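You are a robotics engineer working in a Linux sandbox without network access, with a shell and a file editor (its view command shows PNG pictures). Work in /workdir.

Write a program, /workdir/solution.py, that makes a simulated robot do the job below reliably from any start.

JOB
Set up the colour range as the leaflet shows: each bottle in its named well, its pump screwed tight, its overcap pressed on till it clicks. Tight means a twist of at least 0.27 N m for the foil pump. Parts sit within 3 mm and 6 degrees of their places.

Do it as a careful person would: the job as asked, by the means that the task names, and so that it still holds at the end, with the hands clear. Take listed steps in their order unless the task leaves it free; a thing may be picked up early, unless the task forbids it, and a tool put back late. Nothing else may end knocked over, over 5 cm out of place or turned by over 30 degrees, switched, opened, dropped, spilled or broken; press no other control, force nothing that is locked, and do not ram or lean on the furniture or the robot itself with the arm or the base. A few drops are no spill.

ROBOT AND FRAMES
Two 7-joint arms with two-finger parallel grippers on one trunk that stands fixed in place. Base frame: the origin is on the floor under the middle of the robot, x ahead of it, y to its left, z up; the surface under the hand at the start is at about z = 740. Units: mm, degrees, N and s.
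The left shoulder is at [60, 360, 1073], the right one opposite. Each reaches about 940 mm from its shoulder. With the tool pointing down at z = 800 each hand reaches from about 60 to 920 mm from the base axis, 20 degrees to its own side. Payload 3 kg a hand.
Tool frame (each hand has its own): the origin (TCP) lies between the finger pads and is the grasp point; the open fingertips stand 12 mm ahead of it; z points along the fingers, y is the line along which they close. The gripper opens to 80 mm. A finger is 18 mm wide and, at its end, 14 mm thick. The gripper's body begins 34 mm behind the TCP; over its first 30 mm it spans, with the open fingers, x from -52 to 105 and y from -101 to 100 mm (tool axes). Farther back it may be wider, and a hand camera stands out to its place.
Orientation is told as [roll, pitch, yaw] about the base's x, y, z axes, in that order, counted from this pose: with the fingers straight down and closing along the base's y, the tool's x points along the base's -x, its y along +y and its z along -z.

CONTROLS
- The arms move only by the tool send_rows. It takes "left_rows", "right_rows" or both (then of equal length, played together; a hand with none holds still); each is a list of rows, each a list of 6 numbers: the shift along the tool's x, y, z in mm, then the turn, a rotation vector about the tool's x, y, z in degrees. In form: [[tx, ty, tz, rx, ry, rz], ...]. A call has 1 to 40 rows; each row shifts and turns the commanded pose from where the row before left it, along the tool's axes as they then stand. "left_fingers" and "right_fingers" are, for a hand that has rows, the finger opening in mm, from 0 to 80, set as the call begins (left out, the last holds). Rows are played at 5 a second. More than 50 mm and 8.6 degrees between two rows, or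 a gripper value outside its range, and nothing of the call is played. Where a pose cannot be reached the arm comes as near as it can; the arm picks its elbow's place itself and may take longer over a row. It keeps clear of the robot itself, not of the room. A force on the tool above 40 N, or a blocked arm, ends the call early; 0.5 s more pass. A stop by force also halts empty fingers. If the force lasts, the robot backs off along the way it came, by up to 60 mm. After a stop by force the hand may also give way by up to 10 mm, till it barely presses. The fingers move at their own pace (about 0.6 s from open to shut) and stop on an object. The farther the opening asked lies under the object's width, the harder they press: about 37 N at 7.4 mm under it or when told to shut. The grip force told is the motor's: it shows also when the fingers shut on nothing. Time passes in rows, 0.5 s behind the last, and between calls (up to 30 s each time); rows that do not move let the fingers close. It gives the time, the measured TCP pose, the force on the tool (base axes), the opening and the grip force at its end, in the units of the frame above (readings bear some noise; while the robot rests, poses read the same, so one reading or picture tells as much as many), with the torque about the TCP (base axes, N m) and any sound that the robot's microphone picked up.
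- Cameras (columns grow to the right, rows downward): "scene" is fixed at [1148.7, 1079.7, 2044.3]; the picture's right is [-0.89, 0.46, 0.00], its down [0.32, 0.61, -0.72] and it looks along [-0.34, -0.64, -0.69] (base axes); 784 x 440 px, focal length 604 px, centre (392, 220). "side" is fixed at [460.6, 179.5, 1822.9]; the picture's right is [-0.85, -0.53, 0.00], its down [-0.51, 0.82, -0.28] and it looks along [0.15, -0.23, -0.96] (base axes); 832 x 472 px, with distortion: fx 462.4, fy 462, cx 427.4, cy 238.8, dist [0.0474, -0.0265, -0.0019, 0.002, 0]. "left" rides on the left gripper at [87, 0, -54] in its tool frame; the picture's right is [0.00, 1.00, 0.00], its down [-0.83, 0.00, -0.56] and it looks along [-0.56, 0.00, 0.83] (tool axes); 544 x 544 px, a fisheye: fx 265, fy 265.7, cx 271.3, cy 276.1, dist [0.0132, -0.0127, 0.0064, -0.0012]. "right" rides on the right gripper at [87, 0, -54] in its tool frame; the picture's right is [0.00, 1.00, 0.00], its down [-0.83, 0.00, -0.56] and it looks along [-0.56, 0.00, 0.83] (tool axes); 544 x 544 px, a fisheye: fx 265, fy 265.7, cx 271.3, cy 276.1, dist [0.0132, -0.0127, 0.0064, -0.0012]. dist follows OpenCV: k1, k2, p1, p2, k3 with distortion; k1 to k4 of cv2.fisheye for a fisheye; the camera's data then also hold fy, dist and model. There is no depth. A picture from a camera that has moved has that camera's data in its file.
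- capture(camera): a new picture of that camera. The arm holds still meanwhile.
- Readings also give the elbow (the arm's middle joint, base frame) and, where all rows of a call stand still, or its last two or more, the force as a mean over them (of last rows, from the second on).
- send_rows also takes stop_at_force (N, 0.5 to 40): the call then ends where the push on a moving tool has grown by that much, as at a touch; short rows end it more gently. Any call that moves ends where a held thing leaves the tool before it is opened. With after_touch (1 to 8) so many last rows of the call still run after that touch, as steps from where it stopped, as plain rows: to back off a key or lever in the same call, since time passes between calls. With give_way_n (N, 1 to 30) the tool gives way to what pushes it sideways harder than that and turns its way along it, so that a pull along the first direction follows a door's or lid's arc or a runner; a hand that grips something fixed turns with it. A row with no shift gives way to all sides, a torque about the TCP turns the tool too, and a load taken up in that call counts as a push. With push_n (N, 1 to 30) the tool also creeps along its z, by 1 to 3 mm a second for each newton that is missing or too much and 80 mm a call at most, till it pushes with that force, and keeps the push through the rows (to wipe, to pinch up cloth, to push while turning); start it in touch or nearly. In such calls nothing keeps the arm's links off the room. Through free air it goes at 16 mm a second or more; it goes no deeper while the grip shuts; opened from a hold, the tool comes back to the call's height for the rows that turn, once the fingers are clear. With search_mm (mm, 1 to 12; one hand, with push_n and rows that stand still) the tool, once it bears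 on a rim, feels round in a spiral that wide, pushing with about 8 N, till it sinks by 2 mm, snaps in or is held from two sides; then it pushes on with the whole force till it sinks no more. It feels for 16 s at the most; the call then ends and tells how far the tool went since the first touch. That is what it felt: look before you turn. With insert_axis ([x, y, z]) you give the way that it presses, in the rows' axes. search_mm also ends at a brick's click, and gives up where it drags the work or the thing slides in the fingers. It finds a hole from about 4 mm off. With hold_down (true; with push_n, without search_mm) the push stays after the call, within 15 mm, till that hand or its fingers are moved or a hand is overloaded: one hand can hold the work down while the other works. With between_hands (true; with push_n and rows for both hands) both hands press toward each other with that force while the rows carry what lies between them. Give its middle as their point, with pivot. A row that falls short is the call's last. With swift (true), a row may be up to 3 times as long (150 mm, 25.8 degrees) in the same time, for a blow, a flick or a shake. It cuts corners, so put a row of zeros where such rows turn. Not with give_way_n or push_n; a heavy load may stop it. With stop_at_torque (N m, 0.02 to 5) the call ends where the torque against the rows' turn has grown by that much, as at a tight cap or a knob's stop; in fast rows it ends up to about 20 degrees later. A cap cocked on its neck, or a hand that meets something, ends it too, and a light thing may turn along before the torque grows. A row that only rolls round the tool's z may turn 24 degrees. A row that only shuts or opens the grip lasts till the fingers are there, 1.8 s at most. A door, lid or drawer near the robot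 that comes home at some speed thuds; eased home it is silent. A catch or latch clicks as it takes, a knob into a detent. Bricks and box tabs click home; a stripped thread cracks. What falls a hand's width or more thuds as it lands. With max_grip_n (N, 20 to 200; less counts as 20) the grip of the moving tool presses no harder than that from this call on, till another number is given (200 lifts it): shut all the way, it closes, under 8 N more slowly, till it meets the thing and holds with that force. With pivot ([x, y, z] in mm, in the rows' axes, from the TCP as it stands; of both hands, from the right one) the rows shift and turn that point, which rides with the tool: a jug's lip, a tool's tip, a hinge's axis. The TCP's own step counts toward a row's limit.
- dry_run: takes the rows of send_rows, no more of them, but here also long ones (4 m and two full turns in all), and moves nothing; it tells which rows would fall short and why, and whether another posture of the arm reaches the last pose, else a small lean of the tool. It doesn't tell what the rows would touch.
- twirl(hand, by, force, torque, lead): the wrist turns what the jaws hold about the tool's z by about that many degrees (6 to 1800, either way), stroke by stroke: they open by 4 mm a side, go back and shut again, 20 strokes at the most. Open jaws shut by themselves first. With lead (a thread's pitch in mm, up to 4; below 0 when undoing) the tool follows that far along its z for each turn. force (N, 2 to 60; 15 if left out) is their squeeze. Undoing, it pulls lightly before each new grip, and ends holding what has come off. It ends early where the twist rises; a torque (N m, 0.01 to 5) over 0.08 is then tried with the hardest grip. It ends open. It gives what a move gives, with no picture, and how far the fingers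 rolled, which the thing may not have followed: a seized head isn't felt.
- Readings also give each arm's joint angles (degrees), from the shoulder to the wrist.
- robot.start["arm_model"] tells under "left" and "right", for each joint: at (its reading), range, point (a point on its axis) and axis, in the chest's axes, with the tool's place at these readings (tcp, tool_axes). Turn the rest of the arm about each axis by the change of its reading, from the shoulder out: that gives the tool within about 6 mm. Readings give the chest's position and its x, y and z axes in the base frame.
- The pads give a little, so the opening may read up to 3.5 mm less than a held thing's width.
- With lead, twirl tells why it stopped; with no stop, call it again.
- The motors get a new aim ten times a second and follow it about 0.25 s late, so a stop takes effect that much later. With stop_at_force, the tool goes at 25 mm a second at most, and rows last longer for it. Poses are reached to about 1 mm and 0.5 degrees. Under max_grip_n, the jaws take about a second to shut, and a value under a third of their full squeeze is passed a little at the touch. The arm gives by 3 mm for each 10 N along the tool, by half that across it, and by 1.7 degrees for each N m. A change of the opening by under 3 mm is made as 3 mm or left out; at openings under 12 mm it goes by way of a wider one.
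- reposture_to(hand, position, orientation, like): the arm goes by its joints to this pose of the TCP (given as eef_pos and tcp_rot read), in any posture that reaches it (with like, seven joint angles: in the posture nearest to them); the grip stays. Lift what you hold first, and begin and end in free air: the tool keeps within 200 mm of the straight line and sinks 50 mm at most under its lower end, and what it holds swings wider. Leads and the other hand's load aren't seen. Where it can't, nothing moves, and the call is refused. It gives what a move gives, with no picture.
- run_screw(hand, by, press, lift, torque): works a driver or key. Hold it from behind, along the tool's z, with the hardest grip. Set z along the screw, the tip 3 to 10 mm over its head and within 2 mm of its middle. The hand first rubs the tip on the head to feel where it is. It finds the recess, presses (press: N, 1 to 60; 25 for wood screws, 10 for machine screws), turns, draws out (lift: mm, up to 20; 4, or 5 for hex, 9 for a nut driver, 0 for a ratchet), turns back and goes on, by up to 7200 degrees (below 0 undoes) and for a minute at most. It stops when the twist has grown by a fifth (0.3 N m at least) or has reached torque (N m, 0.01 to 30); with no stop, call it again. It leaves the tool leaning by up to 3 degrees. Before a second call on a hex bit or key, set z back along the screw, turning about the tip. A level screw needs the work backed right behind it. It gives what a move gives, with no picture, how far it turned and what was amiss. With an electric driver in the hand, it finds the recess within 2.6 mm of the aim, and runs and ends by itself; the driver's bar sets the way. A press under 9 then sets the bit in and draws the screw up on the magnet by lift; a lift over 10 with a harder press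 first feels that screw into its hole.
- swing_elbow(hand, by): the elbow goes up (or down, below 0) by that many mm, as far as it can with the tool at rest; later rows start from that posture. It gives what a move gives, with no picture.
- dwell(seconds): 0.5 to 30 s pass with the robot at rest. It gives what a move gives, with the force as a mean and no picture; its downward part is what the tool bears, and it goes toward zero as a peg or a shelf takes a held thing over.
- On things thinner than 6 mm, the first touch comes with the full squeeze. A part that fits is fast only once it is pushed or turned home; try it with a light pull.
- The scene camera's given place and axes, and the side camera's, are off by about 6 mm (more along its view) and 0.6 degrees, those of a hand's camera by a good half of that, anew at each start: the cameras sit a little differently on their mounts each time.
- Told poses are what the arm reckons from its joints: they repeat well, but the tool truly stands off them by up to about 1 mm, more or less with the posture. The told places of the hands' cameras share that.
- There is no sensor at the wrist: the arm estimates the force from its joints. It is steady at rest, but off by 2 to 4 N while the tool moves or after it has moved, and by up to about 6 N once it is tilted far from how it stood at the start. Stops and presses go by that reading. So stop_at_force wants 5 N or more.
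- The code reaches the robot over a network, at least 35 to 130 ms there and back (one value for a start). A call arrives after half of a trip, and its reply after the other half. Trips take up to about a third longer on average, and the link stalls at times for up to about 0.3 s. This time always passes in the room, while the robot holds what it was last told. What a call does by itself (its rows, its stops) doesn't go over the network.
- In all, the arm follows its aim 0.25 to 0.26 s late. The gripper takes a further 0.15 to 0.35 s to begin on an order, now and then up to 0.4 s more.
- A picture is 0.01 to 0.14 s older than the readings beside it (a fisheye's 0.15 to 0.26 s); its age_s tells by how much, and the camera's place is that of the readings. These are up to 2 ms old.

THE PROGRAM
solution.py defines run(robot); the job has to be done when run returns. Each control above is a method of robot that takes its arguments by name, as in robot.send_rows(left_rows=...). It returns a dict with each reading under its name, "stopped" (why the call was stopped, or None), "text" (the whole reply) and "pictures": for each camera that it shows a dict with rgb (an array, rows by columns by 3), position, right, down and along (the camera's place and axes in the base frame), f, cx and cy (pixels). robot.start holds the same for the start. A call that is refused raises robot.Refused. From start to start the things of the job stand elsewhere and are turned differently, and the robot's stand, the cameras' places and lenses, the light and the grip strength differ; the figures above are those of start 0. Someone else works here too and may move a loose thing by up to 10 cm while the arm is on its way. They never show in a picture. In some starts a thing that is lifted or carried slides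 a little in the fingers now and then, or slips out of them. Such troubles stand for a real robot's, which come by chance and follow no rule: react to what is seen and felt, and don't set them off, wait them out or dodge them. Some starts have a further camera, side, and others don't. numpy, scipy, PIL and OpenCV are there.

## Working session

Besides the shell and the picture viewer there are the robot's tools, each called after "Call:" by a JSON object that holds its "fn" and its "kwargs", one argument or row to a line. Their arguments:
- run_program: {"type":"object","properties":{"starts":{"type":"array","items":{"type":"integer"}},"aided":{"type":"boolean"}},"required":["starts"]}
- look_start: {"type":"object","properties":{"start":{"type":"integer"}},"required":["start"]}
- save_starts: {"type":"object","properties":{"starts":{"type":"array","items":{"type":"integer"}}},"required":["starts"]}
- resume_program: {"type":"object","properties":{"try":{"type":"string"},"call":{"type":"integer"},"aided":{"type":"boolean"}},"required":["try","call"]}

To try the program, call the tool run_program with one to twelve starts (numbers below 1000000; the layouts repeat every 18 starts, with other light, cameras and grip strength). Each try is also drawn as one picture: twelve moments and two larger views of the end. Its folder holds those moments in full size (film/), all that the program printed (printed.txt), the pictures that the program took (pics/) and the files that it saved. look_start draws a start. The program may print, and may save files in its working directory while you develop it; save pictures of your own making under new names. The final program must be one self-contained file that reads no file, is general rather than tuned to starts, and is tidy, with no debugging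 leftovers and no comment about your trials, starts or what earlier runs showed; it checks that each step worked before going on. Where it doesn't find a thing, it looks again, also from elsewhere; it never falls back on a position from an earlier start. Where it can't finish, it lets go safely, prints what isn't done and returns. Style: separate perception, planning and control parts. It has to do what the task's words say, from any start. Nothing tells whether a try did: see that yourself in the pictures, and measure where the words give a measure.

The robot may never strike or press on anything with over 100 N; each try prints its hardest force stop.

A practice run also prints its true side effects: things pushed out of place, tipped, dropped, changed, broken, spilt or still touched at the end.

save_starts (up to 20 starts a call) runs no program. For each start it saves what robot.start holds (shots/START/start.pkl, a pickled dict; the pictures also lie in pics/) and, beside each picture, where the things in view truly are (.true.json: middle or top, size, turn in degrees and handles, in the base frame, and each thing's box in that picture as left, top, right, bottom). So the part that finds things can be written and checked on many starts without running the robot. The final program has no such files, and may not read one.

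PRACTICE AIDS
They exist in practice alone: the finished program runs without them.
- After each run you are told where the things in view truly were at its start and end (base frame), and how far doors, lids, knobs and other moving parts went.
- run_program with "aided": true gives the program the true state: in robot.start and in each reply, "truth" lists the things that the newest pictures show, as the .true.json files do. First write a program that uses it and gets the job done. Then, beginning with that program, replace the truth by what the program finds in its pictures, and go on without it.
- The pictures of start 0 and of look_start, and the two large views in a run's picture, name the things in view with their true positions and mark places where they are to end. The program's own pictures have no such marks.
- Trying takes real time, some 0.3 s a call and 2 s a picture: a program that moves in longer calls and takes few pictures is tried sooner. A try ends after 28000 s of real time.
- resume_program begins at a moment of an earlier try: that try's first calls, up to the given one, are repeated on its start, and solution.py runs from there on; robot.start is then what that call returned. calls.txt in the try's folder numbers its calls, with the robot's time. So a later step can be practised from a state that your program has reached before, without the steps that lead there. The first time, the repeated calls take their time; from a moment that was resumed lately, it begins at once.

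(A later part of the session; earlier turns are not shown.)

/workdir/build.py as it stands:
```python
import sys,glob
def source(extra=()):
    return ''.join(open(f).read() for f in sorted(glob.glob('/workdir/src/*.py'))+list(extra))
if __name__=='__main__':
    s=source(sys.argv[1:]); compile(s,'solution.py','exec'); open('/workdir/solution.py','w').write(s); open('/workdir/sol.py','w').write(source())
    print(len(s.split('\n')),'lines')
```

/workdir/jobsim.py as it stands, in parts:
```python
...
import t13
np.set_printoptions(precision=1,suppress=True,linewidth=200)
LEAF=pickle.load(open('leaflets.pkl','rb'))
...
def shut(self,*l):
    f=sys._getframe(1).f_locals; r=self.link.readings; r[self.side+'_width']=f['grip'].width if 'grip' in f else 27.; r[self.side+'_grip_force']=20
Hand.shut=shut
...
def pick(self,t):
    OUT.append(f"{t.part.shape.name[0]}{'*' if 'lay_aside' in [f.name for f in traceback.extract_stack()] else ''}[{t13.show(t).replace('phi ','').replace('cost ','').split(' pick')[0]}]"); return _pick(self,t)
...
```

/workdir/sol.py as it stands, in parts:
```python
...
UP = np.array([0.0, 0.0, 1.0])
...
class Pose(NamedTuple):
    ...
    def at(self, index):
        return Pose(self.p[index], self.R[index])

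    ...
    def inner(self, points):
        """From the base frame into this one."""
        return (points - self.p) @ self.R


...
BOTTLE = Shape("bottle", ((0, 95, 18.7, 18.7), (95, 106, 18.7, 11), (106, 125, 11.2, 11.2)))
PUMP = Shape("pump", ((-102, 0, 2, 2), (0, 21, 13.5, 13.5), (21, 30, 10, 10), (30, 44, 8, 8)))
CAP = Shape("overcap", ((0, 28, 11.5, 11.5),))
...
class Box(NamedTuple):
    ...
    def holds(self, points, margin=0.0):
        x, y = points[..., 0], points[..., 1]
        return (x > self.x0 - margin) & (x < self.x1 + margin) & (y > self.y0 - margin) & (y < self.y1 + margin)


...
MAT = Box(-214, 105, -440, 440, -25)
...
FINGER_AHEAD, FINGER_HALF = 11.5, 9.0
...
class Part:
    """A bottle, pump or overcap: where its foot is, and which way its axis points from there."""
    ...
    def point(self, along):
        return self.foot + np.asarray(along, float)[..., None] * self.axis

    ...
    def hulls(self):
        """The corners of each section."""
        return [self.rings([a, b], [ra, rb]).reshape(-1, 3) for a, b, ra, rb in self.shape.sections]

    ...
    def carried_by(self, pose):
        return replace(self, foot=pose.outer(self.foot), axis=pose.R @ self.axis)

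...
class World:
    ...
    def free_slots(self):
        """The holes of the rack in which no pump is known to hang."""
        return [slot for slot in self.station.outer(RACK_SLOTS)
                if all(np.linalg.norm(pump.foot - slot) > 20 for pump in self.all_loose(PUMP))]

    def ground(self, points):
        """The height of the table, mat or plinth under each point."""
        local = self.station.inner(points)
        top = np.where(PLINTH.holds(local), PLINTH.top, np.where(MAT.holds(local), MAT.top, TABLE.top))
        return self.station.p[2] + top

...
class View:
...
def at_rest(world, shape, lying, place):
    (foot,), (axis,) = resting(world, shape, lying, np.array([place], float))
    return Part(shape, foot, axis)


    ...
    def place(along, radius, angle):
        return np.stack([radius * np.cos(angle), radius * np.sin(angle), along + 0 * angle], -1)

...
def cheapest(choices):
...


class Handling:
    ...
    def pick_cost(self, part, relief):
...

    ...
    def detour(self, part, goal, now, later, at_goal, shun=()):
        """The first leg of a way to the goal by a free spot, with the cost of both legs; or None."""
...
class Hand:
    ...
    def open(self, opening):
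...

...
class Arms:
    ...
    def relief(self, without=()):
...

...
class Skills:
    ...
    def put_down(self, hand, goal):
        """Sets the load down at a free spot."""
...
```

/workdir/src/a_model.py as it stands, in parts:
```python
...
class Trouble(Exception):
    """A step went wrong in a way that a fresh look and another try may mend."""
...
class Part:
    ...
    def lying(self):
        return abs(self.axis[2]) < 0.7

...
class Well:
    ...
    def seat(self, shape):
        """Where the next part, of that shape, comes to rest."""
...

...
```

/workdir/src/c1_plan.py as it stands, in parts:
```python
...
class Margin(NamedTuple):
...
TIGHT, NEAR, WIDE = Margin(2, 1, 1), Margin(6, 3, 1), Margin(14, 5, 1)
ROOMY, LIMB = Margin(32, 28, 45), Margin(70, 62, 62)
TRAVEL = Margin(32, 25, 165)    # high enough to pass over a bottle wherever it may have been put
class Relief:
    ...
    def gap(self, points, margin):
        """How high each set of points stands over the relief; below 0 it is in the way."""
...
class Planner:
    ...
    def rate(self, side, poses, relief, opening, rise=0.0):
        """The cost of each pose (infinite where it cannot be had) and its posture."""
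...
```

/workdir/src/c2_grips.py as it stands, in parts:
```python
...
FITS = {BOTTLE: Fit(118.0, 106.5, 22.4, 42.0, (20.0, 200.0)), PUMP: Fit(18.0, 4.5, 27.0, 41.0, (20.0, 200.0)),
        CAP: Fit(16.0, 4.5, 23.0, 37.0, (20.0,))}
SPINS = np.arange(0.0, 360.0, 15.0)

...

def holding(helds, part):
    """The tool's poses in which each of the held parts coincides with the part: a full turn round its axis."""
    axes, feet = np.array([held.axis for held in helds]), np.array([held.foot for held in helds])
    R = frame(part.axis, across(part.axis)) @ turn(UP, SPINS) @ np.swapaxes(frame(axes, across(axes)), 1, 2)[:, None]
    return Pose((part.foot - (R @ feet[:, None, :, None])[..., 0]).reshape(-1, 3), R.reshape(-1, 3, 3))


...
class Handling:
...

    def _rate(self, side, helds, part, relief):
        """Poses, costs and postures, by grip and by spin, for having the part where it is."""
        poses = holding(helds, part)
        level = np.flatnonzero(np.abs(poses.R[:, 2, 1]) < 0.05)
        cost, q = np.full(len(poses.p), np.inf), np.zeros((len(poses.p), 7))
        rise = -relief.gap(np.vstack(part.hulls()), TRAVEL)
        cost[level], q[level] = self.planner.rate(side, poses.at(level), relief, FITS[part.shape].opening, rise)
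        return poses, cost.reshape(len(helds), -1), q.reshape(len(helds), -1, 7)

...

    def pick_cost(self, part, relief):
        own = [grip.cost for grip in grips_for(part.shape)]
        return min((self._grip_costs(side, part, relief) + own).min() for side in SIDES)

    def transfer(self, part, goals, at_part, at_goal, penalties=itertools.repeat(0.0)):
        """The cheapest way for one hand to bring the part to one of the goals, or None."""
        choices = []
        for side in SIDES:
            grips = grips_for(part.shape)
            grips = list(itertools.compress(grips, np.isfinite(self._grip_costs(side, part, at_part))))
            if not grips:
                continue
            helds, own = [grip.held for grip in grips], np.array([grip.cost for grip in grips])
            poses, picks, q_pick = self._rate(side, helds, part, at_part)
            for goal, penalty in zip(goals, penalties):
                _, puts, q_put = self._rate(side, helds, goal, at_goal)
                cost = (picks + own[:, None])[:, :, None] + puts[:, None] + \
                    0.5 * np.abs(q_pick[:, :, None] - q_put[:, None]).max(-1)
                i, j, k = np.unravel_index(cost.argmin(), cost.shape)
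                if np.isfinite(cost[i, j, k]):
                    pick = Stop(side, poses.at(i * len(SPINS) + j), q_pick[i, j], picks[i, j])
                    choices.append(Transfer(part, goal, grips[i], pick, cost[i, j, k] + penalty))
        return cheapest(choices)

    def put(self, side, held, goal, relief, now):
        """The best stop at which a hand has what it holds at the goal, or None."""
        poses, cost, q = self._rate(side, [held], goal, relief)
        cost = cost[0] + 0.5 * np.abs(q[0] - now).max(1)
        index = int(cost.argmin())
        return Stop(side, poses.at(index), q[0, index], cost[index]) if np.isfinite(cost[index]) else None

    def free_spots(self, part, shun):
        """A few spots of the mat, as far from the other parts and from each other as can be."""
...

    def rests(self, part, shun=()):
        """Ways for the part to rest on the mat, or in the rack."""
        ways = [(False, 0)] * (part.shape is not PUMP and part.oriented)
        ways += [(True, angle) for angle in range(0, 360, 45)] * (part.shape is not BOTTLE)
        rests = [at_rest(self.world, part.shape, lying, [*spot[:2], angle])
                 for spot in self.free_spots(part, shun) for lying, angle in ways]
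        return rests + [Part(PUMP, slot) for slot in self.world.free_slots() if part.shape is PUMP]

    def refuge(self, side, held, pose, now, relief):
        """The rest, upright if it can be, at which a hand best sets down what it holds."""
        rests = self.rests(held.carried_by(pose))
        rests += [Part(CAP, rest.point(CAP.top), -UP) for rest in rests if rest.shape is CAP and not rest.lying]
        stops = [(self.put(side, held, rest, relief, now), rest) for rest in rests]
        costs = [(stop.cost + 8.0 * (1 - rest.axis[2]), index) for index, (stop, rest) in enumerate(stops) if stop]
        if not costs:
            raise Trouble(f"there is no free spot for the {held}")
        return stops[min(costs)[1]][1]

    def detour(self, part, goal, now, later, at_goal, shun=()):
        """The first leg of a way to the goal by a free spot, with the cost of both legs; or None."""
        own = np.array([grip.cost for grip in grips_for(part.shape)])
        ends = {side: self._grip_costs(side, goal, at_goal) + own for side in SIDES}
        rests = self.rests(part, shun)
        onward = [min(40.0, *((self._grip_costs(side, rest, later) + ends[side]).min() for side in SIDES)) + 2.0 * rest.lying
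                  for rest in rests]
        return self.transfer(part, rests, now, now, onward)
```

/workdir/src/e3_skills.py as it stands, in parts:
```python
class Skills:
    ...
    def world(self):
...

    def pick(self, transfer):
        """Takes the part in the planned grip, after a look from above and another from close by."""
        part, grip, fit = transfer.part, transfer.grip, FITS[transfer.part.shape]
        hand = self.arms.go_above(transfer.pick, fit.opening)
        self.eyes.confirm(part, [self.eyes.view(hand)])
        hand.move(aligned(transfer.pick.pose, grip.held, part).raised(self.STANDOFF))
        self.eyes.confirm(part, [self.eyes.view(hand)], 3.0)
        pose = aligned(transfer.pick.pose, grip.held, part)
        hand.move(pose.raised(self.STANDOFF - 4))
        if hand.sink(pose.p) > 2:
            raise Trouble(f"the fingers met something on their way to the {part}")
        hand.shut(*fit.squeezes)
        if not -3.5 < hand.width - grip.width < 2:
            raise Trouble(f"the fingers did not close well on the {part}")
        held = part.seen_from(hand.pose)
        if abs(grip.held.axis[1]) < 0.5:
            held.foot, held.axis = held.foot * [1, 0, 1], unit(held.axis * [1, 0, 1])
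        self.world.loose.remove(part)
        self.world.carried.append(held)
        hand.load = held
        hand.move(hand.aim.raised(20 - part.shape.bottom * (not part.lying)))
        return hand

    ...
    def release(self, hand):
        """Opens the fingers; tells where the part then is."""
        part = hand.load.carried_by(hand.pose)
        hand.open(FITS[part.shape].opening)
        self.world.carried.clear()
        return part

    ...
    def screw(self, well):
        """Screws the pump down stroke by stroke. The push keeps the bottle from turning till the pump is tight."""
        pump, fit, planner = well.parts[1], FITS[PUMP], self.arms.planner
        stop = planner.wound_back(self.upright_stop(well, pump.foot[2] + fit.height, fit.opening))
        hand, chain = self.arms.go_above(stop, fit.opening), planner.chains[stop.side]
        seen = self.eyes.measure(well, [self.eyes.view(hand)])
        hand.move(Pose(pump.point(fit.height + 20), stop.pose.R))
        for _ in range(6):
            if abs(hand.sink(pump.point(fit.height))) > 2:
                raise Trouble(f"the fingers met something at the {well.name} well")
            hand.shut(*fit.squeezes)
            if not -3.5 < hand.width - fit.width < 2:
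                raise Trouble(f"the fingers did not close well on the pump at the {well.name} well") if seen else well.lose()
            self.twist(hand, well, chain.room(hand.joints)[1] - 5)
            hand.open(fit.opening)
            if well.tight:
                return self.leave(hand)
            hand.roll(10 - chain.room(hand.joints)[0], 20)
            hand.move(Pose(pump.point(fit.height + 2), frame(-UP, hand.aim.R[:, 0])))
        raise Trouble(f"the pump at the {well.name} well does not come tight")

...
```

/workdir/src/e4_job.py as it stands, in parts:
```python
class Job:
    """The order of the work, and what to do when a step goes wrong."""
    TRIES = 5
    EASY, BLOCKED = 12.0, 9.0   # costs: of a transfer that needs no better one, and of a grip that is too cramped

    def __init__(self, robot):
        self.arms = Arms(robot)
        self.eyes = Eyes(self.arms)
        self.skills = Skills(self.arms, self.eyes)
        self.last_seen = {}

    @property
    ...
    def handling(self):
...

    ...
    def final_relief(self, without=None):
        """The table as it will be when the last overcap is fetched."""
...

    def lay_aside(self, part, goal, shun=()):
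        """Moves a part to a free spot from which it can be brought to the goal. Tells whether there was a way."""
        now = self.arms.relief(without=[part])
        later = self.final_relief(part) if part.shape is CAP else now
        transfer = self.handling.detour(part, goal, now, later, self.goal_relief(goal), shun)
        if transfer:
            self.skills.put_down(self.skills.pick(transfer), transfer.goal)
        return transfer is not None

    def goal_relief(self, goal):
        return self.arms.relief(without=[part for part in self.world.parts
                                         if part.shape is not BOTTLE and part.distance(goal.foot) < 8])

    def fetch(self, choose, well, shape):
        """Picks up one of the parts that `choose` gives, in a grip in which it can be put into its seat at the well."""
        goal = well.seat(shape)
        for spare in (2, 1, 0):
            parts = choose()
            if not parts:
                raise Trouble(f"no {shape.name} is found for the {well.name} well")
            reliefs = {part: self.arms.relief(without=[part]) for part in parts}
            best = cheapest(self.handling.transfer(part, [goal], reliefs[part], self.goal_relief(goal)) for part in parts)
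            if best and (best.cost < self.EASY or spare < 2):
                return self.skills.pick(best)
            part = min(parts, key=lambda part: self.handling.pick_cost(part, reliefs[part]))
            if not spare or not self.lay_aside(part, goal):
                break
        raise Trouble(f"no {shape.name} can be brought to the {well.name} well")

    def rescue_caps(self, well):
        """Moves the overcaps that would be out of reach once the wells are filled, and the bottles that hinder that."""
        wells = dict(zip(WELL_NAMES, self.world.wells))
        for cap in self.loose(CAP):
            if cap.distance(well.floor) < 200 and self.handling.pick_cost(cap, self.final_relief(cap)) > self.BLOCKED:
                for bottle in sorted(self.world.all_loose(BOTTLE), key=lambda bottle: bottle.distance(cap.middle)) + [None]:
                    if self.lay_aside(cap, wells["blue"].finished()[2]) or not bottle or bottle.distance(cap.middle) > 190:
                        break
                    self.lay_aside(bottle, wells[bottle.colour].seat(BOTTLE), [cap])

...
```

View /workdir/v/a.png

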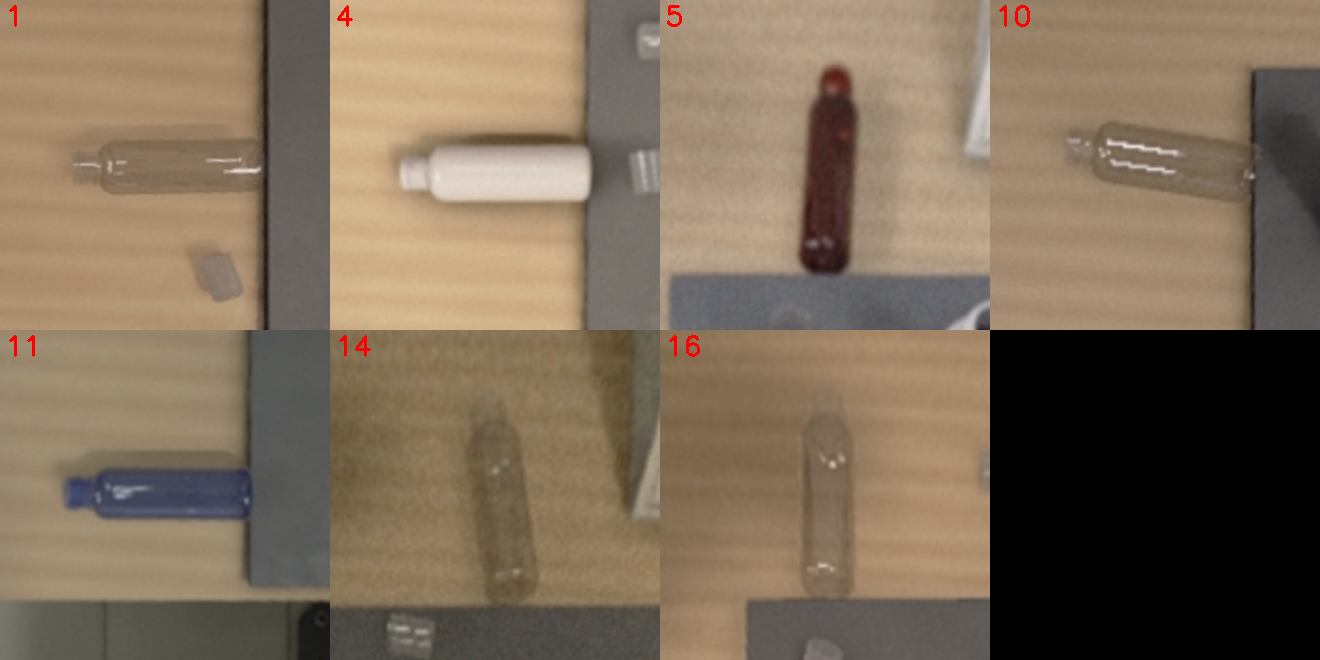

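```bash
cd /workdir && cat > ed.py <<'EOF'
def sub(path, old, new):
    s = open(path).read()
    assert s.count(old) == 1, (path, old[:70], s.count(old))
    open(path, 'w').write(s.replace(old, new))
def between(path, first, after, new):
    s = open(path).read()
    a = s.index(first); b = s.index(after, a) if after else len(s)
    open(path, 'w').write(s[:a] + new + s[b:])
EOF
python - <<'EOF'
from ed import *
p='src/c2_grips.py'
between(p,'SPINS = np','def holding(','''BY_BODY = FITS[BOTTLE]._replace(width=36.4, opening=54.0, squeezes=(20.0,))
BY_ENDS = FITS[CAP]._replace(width=CAP.top)
SPINS = np.arange(0.0, 360.0, 15.0)


class Grip(NamedTuple):
    """A way to hold a part: where it then is in the tool's frame, how the fingers take it, and what speaks against it."""
    held: Part
    fit: Fit
    cost: float


def grip_across(shape, tilt, along, fit, cost):
    """A grip across the axis, so far from the foot. Untilted, the hand comes from the top; tilted, it spares the ground."""
    sine, cosine = math.sin(math.radians(tilt)), math.cos(math.radians(tilt))
    ahead = max(0.0, FINGER_AHEAD * abs(sine) + FINGER_HALF * abs(cosine) + 2.5 - shape.radius) * (abs(tilt) >= 45)
    axis = np.array([sine, 0.0, -cosine])
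    foot = ahead * np.array([np.sign(tilt) * cosine, 0.0, abs(sine)]) - along * axis
    return Grip(Part(shape, foot, axis), fit, cost + abs(tilt) / 60)


def usual_grip(shape, tilt):
    """A grip in which the part can be put together with the others."""
    fit, slant = FITS[shape], math.radians(abs(tilt))
    along = fit.lowest + FINGER_AHEAD * abs(math.cos(slant)) + FINGER_HALF * math.sin(slant) if tilt else fit.height
    return grip_across(shape, tilt, along if abs(tilt) <= 90 else shape.top - along, fit, 2.0 * (shape is PUMP and tilt != 0))


def both_ways(*tilts):
    return [sign * tilt for tilt in tilts for sign in (1, -1)]


def grips_for(shape):
    """The usual grips, and those that only serve to get a part out of an awkward place."""
    grips = [usual_grip(shape, tilt) for tilt in [0] + both_ways(15, 30, 45, 52, 60, 68, 75, 90)]
    if shape is BOTTLE:
        grips += [grip_across(BOTTLE, tilt, 30.0, BY_BODY, 3.0) for tilt in both_ways(90, 105, 120)]
    if shape is CAP:
        grips += [usual_grip(CAP, tilt) for tilt in both_ways(105, 120, 135)]
        grips += [grip_across(CAP, tilt, along, FITS[CAP], 3.0) for tilt in both_ways(75, 105) for along in (7.0, 21.0)]
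        grips += [Grip(Part(CAP, np.array([aside, -sign * CAP.top / 2, 6.5]), np.array([0.0, sign, 0.0])), BY_ENDS,
                       4.0 + abs(aside) / 3) for sign in (1, -1) for aside in (0.0, 5.0, -5.0)]
    return grips


''')
between(p,'    def _rate(self','    def pick_cost','''    def _rate(self, side, grips, part, relief):
        """Poses, costs and postures, by grip and by spin, for having the part where it is."""
        poses = holding([grip.held for grip in grips], part)
        openings = np.repeat([grip.fit.opening for grip in grips], len(SPINS))
        cost, q = np.full(len(poses.p), np.inf), np.zeros((len(poses.p), 7))
        rise = -relief.gap(np.vstack(part.hulls()), TRAVEL)
        for opening in set(openings):
            level = np.flatnonzero((openings == opening) & (np.abs(poses.R[:, 2, 1]) < 0.05))
            if len(level):
                cost[level], q[level] = self.planner.rate(side, poses.at(level), relief, opening, rise)
        return poses, cost.reshape(len(grips), -1), q.reshape(len(grips), -1, 7)

    def _grip_costs(self, side, part, relief):
        return self._rate(side, grips_for(part.shape), part, relief)[1].min(1)

''')
sub(p,'''            helds, own = [grip.held for grip in grips], np.array([grip.cost for grip in grips])
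            poses, picks, q_pick = self._rate(side, helds, part, at_part)''','''            own = np.array([grip.cost for grip in grips])
            poses, picks, q_pick = self._rate(side, grips, part, at_part)''')
sub(p,'self._rate(side, helds, goal, at_goal)','self._rate(side, grips, goal, at_goal)')
sub(p,'self._rate(side, [held], goal, relief)','self._rate(side, [Grip(held, FITS[held.shape], 0.0)], goal, relief)')
between(p,'    def rests(self','    def refuge','''    def rests(self, part, relief, shun=()):
        """Ways for the part to rest on the mat, clear of everything, or in the rack."""
        ways = [(False, 0)] * (part.shape is not PUMP and part.oriented)
        ways += [(True, angle) for angle in range(0, 360, 45)] * (part.shape is not BOTTLE or part.lying)
        rests = []
        for spot, (lying, angle) in itertools.product(self.free_spots(part, shun), ways):
            rest = at_rest(self.world, part.shape, lying, [*spot[:2], angle])
            core = rest.point(np.linspace(rest.shape.bottom, rest.shape.top, 12)) + 2 * UP
            if relief.gap(core, RESTING) >= 0 and MAT.holds(self.world.station.inner(core), -15).all():
                rests.append(rest)
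        return rests + [Part(PUMP, slot) for slot in self.world.free_slots() if part.shape is PUMP]

''')
sub(p,'self.rests(held.carried_by(pose))','self.rests(held.carried_by(pose), relief)')
sub(p,'self.rests(part, shun)','self.rests(part, now, shun)')
sub('src/c1_plan.py','ROOMY, LIMB = Margin(32, 28, 45), Margin(70, 62, 62)','RESTING, ROOMY, LIMB = Margin(32, 20, 1), Margin(32, 28, 45), Margin(70, 62, 62)')
p='src/e3_skills.py'
sub(p,'transfer.part, transfer.grip, FITS[transfer.part.shape]','transfer.part, transfer.grip, transfer.grip.fit')
sub(p,'hand.width - grip.width','hand.width - fit.width')
sub(p,'hand.open(FITS[part.shape].opening)','hand.open(max(FITS[part.shape].opening, hand.width + 12))')
sub('jobsim.py',"f['grip'].width if 'grip' in f else 27.","f['fit'].width")
sub('jobsim.py',"np.set_printoptions","import warnings; warnings.simplefilter('ignore'); np.set_printoptions")
EOF
grep -n "side_grip" src/*.py; python build.py dev/log.py && (timeout 570 python jobsim.py 0 5 > v/js_a.txt 2>&1 & timeout 570 python jobsim.py 14 16 > v/js_b.txt 2>&1; wait); cat v/js_a.txt v/js_b.txt
```

```text
2274 lines
0 o*[l -105 10.5] b[l 0 0.1] b[l 15 0.4] b[r -15 0.4] b[r -15 0.4] b[l -30 1.3] p[l -15 5.7] p[r 15 5.7] p[r 0 2.4] p[r 0 1.9] RP p[r 0 1.8] RP o[l -45 1.6] o[l -45 3.2] o[l -45 3.4] o[l 75 5.8] o*[l 999 10.0] o[r -45 1.7] RP !!The colour range is set up. rows 2733 calls 395 bad 0 t 26
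Traceback (most recent call last):
  File "/workdir/jobsim.py", line 52, in <module>
    try: job.work(); job.finish()
         ~~~~~~~~^^
  File "/workdir/sol.py", line 2028, in work
    steps[well.due](well)
    ~~~~~~~~~~~~~~~^^^^^^
  File "/workdir/sol.py", line 2098, in stand_bottle
    hand = self.fetch(lambda: [bottle for bottle in self.loose(BOTTLE) if bottle.colour == well.name], well, BOTTLE)
  File "/workdir/sol.py", line 2081, in fetch
    if not spare or not self.lay_aside(part, goal):
                        ~~~~~~~~~~~~~~^^^^^^^^^^^^
  File "/workdir/sol.py", line 2060, in lay_aside
    transfer = self.handling.detour(part, goal, now, later, self.goal_relief(goal), shun)
  File "/workdir/sol.py", line 1342, in detour
    rests = self.rests(part, now, shun)
  File "/workdir/sol.py", line 1319, in rests
    ways += [(True, angle) for angle in range(0, 360, 45)] * (part.shape is not BOTTLE or part.lying)
            ~~~~~~~~~~~~~~~~~~~~~~~~~~~~~~~~~~~~~~~~~~~~~~~^~~~~~~~~~~~~~~~~~~~~~~~~~~~~~~~~~~~~~~~~~
TypeError: can't multiply sequence by non-int of type 'numpy.bool'
5 b[l 0 0.1] b[l 0 0.1] b[r 0 0.2] rows 215 calls 39 bad 0 t 3
Traceback (most recent call last):
  File "/workdir/jobsim.py", line 52, in <module>
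    try: job.work(); job.finish()
         ~~~~~~~~^^
  File "/workdir/sol.py", line 2028, in work
    steps[well.due](well)
    ~~~~~~~~~~~~~~~^^^^^^
  File "/workdir/sol.py", line 2098, in stand_bottle
    hand = self.fetch(lambda: [bottle for bottle in self.loose(BOTTLE) if bottle.colour == well.name], well, BOTTLE)
  File "/workdir/sol.py", line 2081, in fetch
    if not spare or not self.lay_aside(part, goal):
                        ~~~~~~~~~~~~~~^^^^^^^^^^^^
  File "/workdir/sol.py", line 2060, in lay_aside
    transfer = self.handling.detour(part, goal, now, later, self.goal_relief(goal), shun)
  File "/workdir/sol.py", line 1342, in detour
    rests = self.rests(part, now, shun)
  File "/workdir/sol.py", line 1319, in rests
    ways += [(True, angle) for angle in range(0, 360, 45)] * (part.shape is not BOTTLE or part.lying)
            ~~~~~~~~~~~~~~~~~~~~~~~~~~~~~~~~~~~~~~~~~~~~~~~^~~~~~~~~~~~~~~~~~~~~~~~~~~~~~~~~~~~~~~~~~
TypeError: can't multiply sequence by non-int of type 'numpy.bool'
14 o*[r 999 10.2] b[l 0 0.1] b[l 15 0.7] b[r 0 0.2] b[l 0 0.4] rows 450 calls 67 bad 0 t 9
Traceback (most recent call last):
  File "/workdir/jobsim.py", line 52, in <module>
    try: job.work(); job.finish()
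         ~~~~~~~~^^
  File "/workdir/sol.py", line 2028, in work
    steps[well.due](well)
    ~~~~~~~~~~~~~~~^^^^^^
  File "/workdir/sol.py", line 2098, in stand_bottle
    hand = self.fetch(lambda: [bottle for bottle in self.loose(BOTTLE) if bottle.colour == well.name], well, BOTTLE)
  File "/workdir/sol.py", line 2081, in fetch
    if not spare or not self.lay_aside(part, goal):
                        ~~~~~~~~~~~~~~^^^^^^^^^^^^
  File "/workdir/sol.py", line 2060, in lay_aside
    transfer = self.handling.detour(part, goal, now, later, self.goal_relief(goal), shun)
  File "/workdir/sol.py", line 1342, in detour
    rests = self.rests(part, now, shun)
  File "/workdir/sol.py", line 1319, in rests
    ways += [(True, angle) for angle in range(0, 360, 45)] * (part.shape is not BOTTLE or part.lying)
            ~~~~~~~~~~~~~~~~~~~~~~~~~~~~~~~~~~~~~~~~~~~~~~~^~~~~~~~~~~~~~~~~~~~~~~~~~~~~~~~~~~~~~~~~~
TypeError: can't multiply sequence by non-int of type 'numpy.bool'
16 b[l 0 0.1] b[r 0 0.2] b[r 0 0.2] b[l 0 0.4] rows 318 calls 53 bad 0 t 4
```

```bash
cd /workdir && python - <<'EOF'
from ed import *
sub('src/a_model.py','return abs(self.axis[2]) < 0.7','return bool(abs(self.axis[2]) < 0.7)')
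p='src/e4_job.py'
between(p,'    def lay_aside(self','    def goal_relief','''    def lay_aside(self, part, goal, shun=(), limit=math.inf):
        """Moves a part to a free spot from which it can be brought to the goal, if there is a way under that cost."""
        now = self.arms.relief(without=[part])
        later = self.final_relief(part) if part.shape is CAP else now
        transfer = self.handling.detour(part, goal, now, later, self.goal_relief(goal), shun)
        if transfer is None or transfer.cost > limit:
            return False
        self.skills.put_down(self.skills.pick(transfer), transfer.goal)
        return True

''')
between(p,'    def fetch(self','    def rescue_caps','''    def fetch(self, choose, well, shape):
        """Picks up one of the parts that `choose` gives, in a grip in which it can be put into its seat at the well."""
        goal = well.seat(shape)
        for detours in range(3):
            parts = choose()
            if not parts:
                raise Trouble(f"no {shape.name} is found for the {well.name} well")
            reliefs = {part: self.arms.relief(without=[part]) for part in parts}
            best = cheapest(self.handling.transfer(part, [goal], reliefs[part], self.goal_relief(goal)) for part in parts)
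            if best and (best.cost < self.EASY or detours):
                break
            part = min(parts, key=lambda part: self.handling.pick_cost(part, reliefs[part]))
            if detours == 2 or not self.lay_aside(part, goal, limit=best.cost - 1 if best else math.inf):
                break
        if best is None:
            raise Trouble(f"no {shape.name} can be brought to the {well.name} well")
        return self.skills.pick(best)

''')
sub(p,'EASY, BLOCKED = 12.0, 9.0 ','EASY, BLOCKED = 8.0, 9.0  ')
EOF
python build.py dev/log.py && (timeout 570 python jobsim.py 0 1 2 3 4 5 6 7 8 > v/js_a.txt 2>&1 & timeout 570 python jobsim.py 9 10 11 12 13 14 15 16 17 > v/js_b.txt 2>&1; wait); cat v/js_a.txt v/js_b.txt | sed 's/ p\[[^]]*\]//g; s/ RP//g'
```

```text
2277 lines
0 o*[l -105 10.5] b[l 0 0.1] b[l 15 0.4] b[r -15 0.4] b[r -15 0.4] b[l -30 1.3] o[l -45 1.6] o[l -45 3.2] o[l -45 3.4] o[l 75 5.8] o*[l 999 10.0] o[r -45 1.7] !!The colour range is set up. rows 2733 calls 395 bad 0 t 26
1 b[l -15 0.5] b[l -15 0.4] b[r 30 0.7] b[r -30 0.8] b*[l 60 1.8] b[r 0 0.2] o[l -68 1.9] o[r -45 1.7] o[l -45 3.5] o[l -52 5.0] o*[l 105 6.6] o[r -52 1.9] !!The colour range is set up. rows 2903 calls 401 bad 0 t 26
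2 o*[l 999 15.0] b[l 0 0.3] b[l -15 0.5] b[r -15 0.5] b[l -30 1.0] b[l -30 1.4] o[l -60 1.7] o[l 68 5.3] o[r -45 2.1] o[l -45 3.7] o[r 90 2.4] !!The colour range is set up. rows 2648 calls 385 bad 0 t 21
3 b[l 0 0.3] b[r 0 0.2] b[r 0 0.2] b[r 0 0.2] b[l 15 1.0] o[r 90 2.1] o[l -45 4.8] o*[l 999 6.9] o[r -45 1.7] o[l 75 5.4] o*[l 999 7.2] o[r 60 2.2] !!The colour range is set up. rows 2682 calls 396 bad 0 t 33
4 b[l 0 0.1] b[l 60 1.9] b[r 0 0.1] b[r 0 0.1] b[r 0 0.3] o[l -52 2.0] o[l -45 3.6] o*[l 105 4.7] o[r -45 1.9] o*[r 120 5.8] o[r -45 1.7] o*[r 999 6.9] o[r -45 2.3] !!The colour range is set up. rows 2826 calls 405 bad 0 t 39
5 b[l 0 0.1] b[l 0 0.1] b[r 0 0.2] b*[l 90 9.8] b[r -52 1.7] b[l -30 1.1] o[l -45 1.6] o[r -45 2.1] o[l 60 3.7] o[l 60 3.4] o*[l -68 4.1] o[r 75 2.1] !!The colour range is set up. rows 2882 calls 399 bad 0 t 26
6 b[l 0 0.2] b[r -15 0.5] b[l -15 0.6] b[r -15 0.5] b[l -30 0.8] o[l -45 1.9] o[l -45 3.4] o[l 75 4.9] o[l 75 5.6] o[r -90 4.3] !!The colour range is set up. rows 2637 calls 373 bad 0 t 18
7 o*[l -75 5.1] b[r 0 0.2] b[l 0 0.2] b[r -15 0.6] b[r 0 0.1] b[l 0 0.6] o[l -68 1.9] o[l -45 3.7] o*[r -60 4.0] o[r -45 1.6] o*[r 90 4.6] o[r -45 1.8] o*[l 999 8.5] o[r -45 1.6] !!The colour range is set up. rows 3003 calls 423 bad 0 t 53
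8 o*[l 120 12.7] o*[l -90 4.9] b[r 0 0.2] b[l 0 0.2] b[l 0 0.2] b[l 30 0.9] b[r 0 0.1] o[r -45 1.6] o[l -45 3.4] o[l 60 4.6] o[l 75 5.1] o[r -52 3.3] !!The colour range is set up. rows 2760 calls 399 bad 0 t 27
9 o*[l 999 10.4] b[r -15 0.4] b[r 0 0.2] b[r 0 0.2] b[l -15 0.7] b[r 0 0.3] o[l -75 2.0] o[l 60 3.7] o[l 68 3.8] o[l -45 4.0] o*[r 999 7.0] o[r -52 2.0] !!The colour range is set up. rows 2722 calls 395 bad 0 t 30
10 b[r 0 0.2] b[l 0 0.2] b[l 0 0.2] b[l -15 0.4] b[l -45 3.1] o[l -45 1.6] o[l -45 3.4] o[l 60 3.6] o[l -45 5.5] o*[r 999 9.6] o[r -45 1.7] !!The colour range is set up. rows 2669 calls 382 bad 0 t 23
11 b[l 0 0.1] b[l 0 0.1] b[l 60 2.0] b[l 0 0.3] b[l 0 0.5] o[r 60 1.8] o[r -45 2.1] o*[l -68 4.3] o[r -45 2.4] o*[l 90 4.6] o[r -45 1.7] o[l 60 2.0] !!The colour range is set up. rows 2709 calls 396 bad 0 t 32
12 b[r 0 0.1] b[l 0 0.2] b[r 0 0.1] b[l 15 0.9] b[l -15 0.8] o[l -75 2.0] o[r -45 3.0] o[l 60 4.1] o[l 60 5.1] o[l 75 3.1] !!The colour range is set up. rows 2673 calls 374 bad 0 t 17
13 b[l 0 0.2] b[l 0 0.4] b[l 0 0.1] b[l -15 0.5] b[r 0 0.4] o[l -45 1.7] o[r -45 1.8] o[r -45 3.5] o*[r 90 4.5] o[r -45 2.3] o*[r 135 5.5] o[l 60 1.9] !!The colour range is set up. rows 2643 calls 396 bad 0 t 34
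14 o*[r 999 10.2] b[l 0 0.1] b[l 15 0.7] b[r 0 0.2] b[l 0 0.4] b*[l 105 8.7] b[l -45 1.9] o[l -45 1.6] o[r -45 3.1] o[r -45 3.4] o[l 60 3.8] o[l -45 5.9] !!The colour range is set up. rows 2772 calls 398 bad 0 t 24
15 b[l 0 0.3] b[l 0 0.2] b[r 0 0.1] b[l -15 0.7] b[r 0 0.2] o[l -60 2.1] o[r -45 1.5] o[r -45 3.0] o[l -45 3.9] o[r -90 2.4] !!The colour range is set up. rows 2697 calls 375 bad 0 t 16
16 b[l 0 0.1] b[r 0 0.2] b[r 0 0.2] b[l 0 0.4] b*[l 90 8.2] b[l -45 2.1] o[l 90 2.1] o*[l -75 4.3] o[r -45 2.3] o*[l 105 4.8] o[r -45 1.8] o*[l 999 7.5] o[r -45 1.6] o*[l 999 10.4] o[r -45 1.7] !!The colour range is set up. rows 3140 calls 433 bad 0 t 52
17 b[r 0 0.1] b[l 0 0.2] b[l 0 0.3] b[l 0 0.2] b[r 0 0.3] o[l -45 1.7] o[r -45 2.3] o[l 60 3.6] o[r -75 5.8] o*[l 999 7.0] o[r -45 1.8] !!The colour range is set up. rows 2697 calls 387 bad 0 t 27
```

```bash
cd /workdir && rm -rf src_v3 && cp -r src src_v3 && python build.py dev/log.py
```

```text
2277 lines
```

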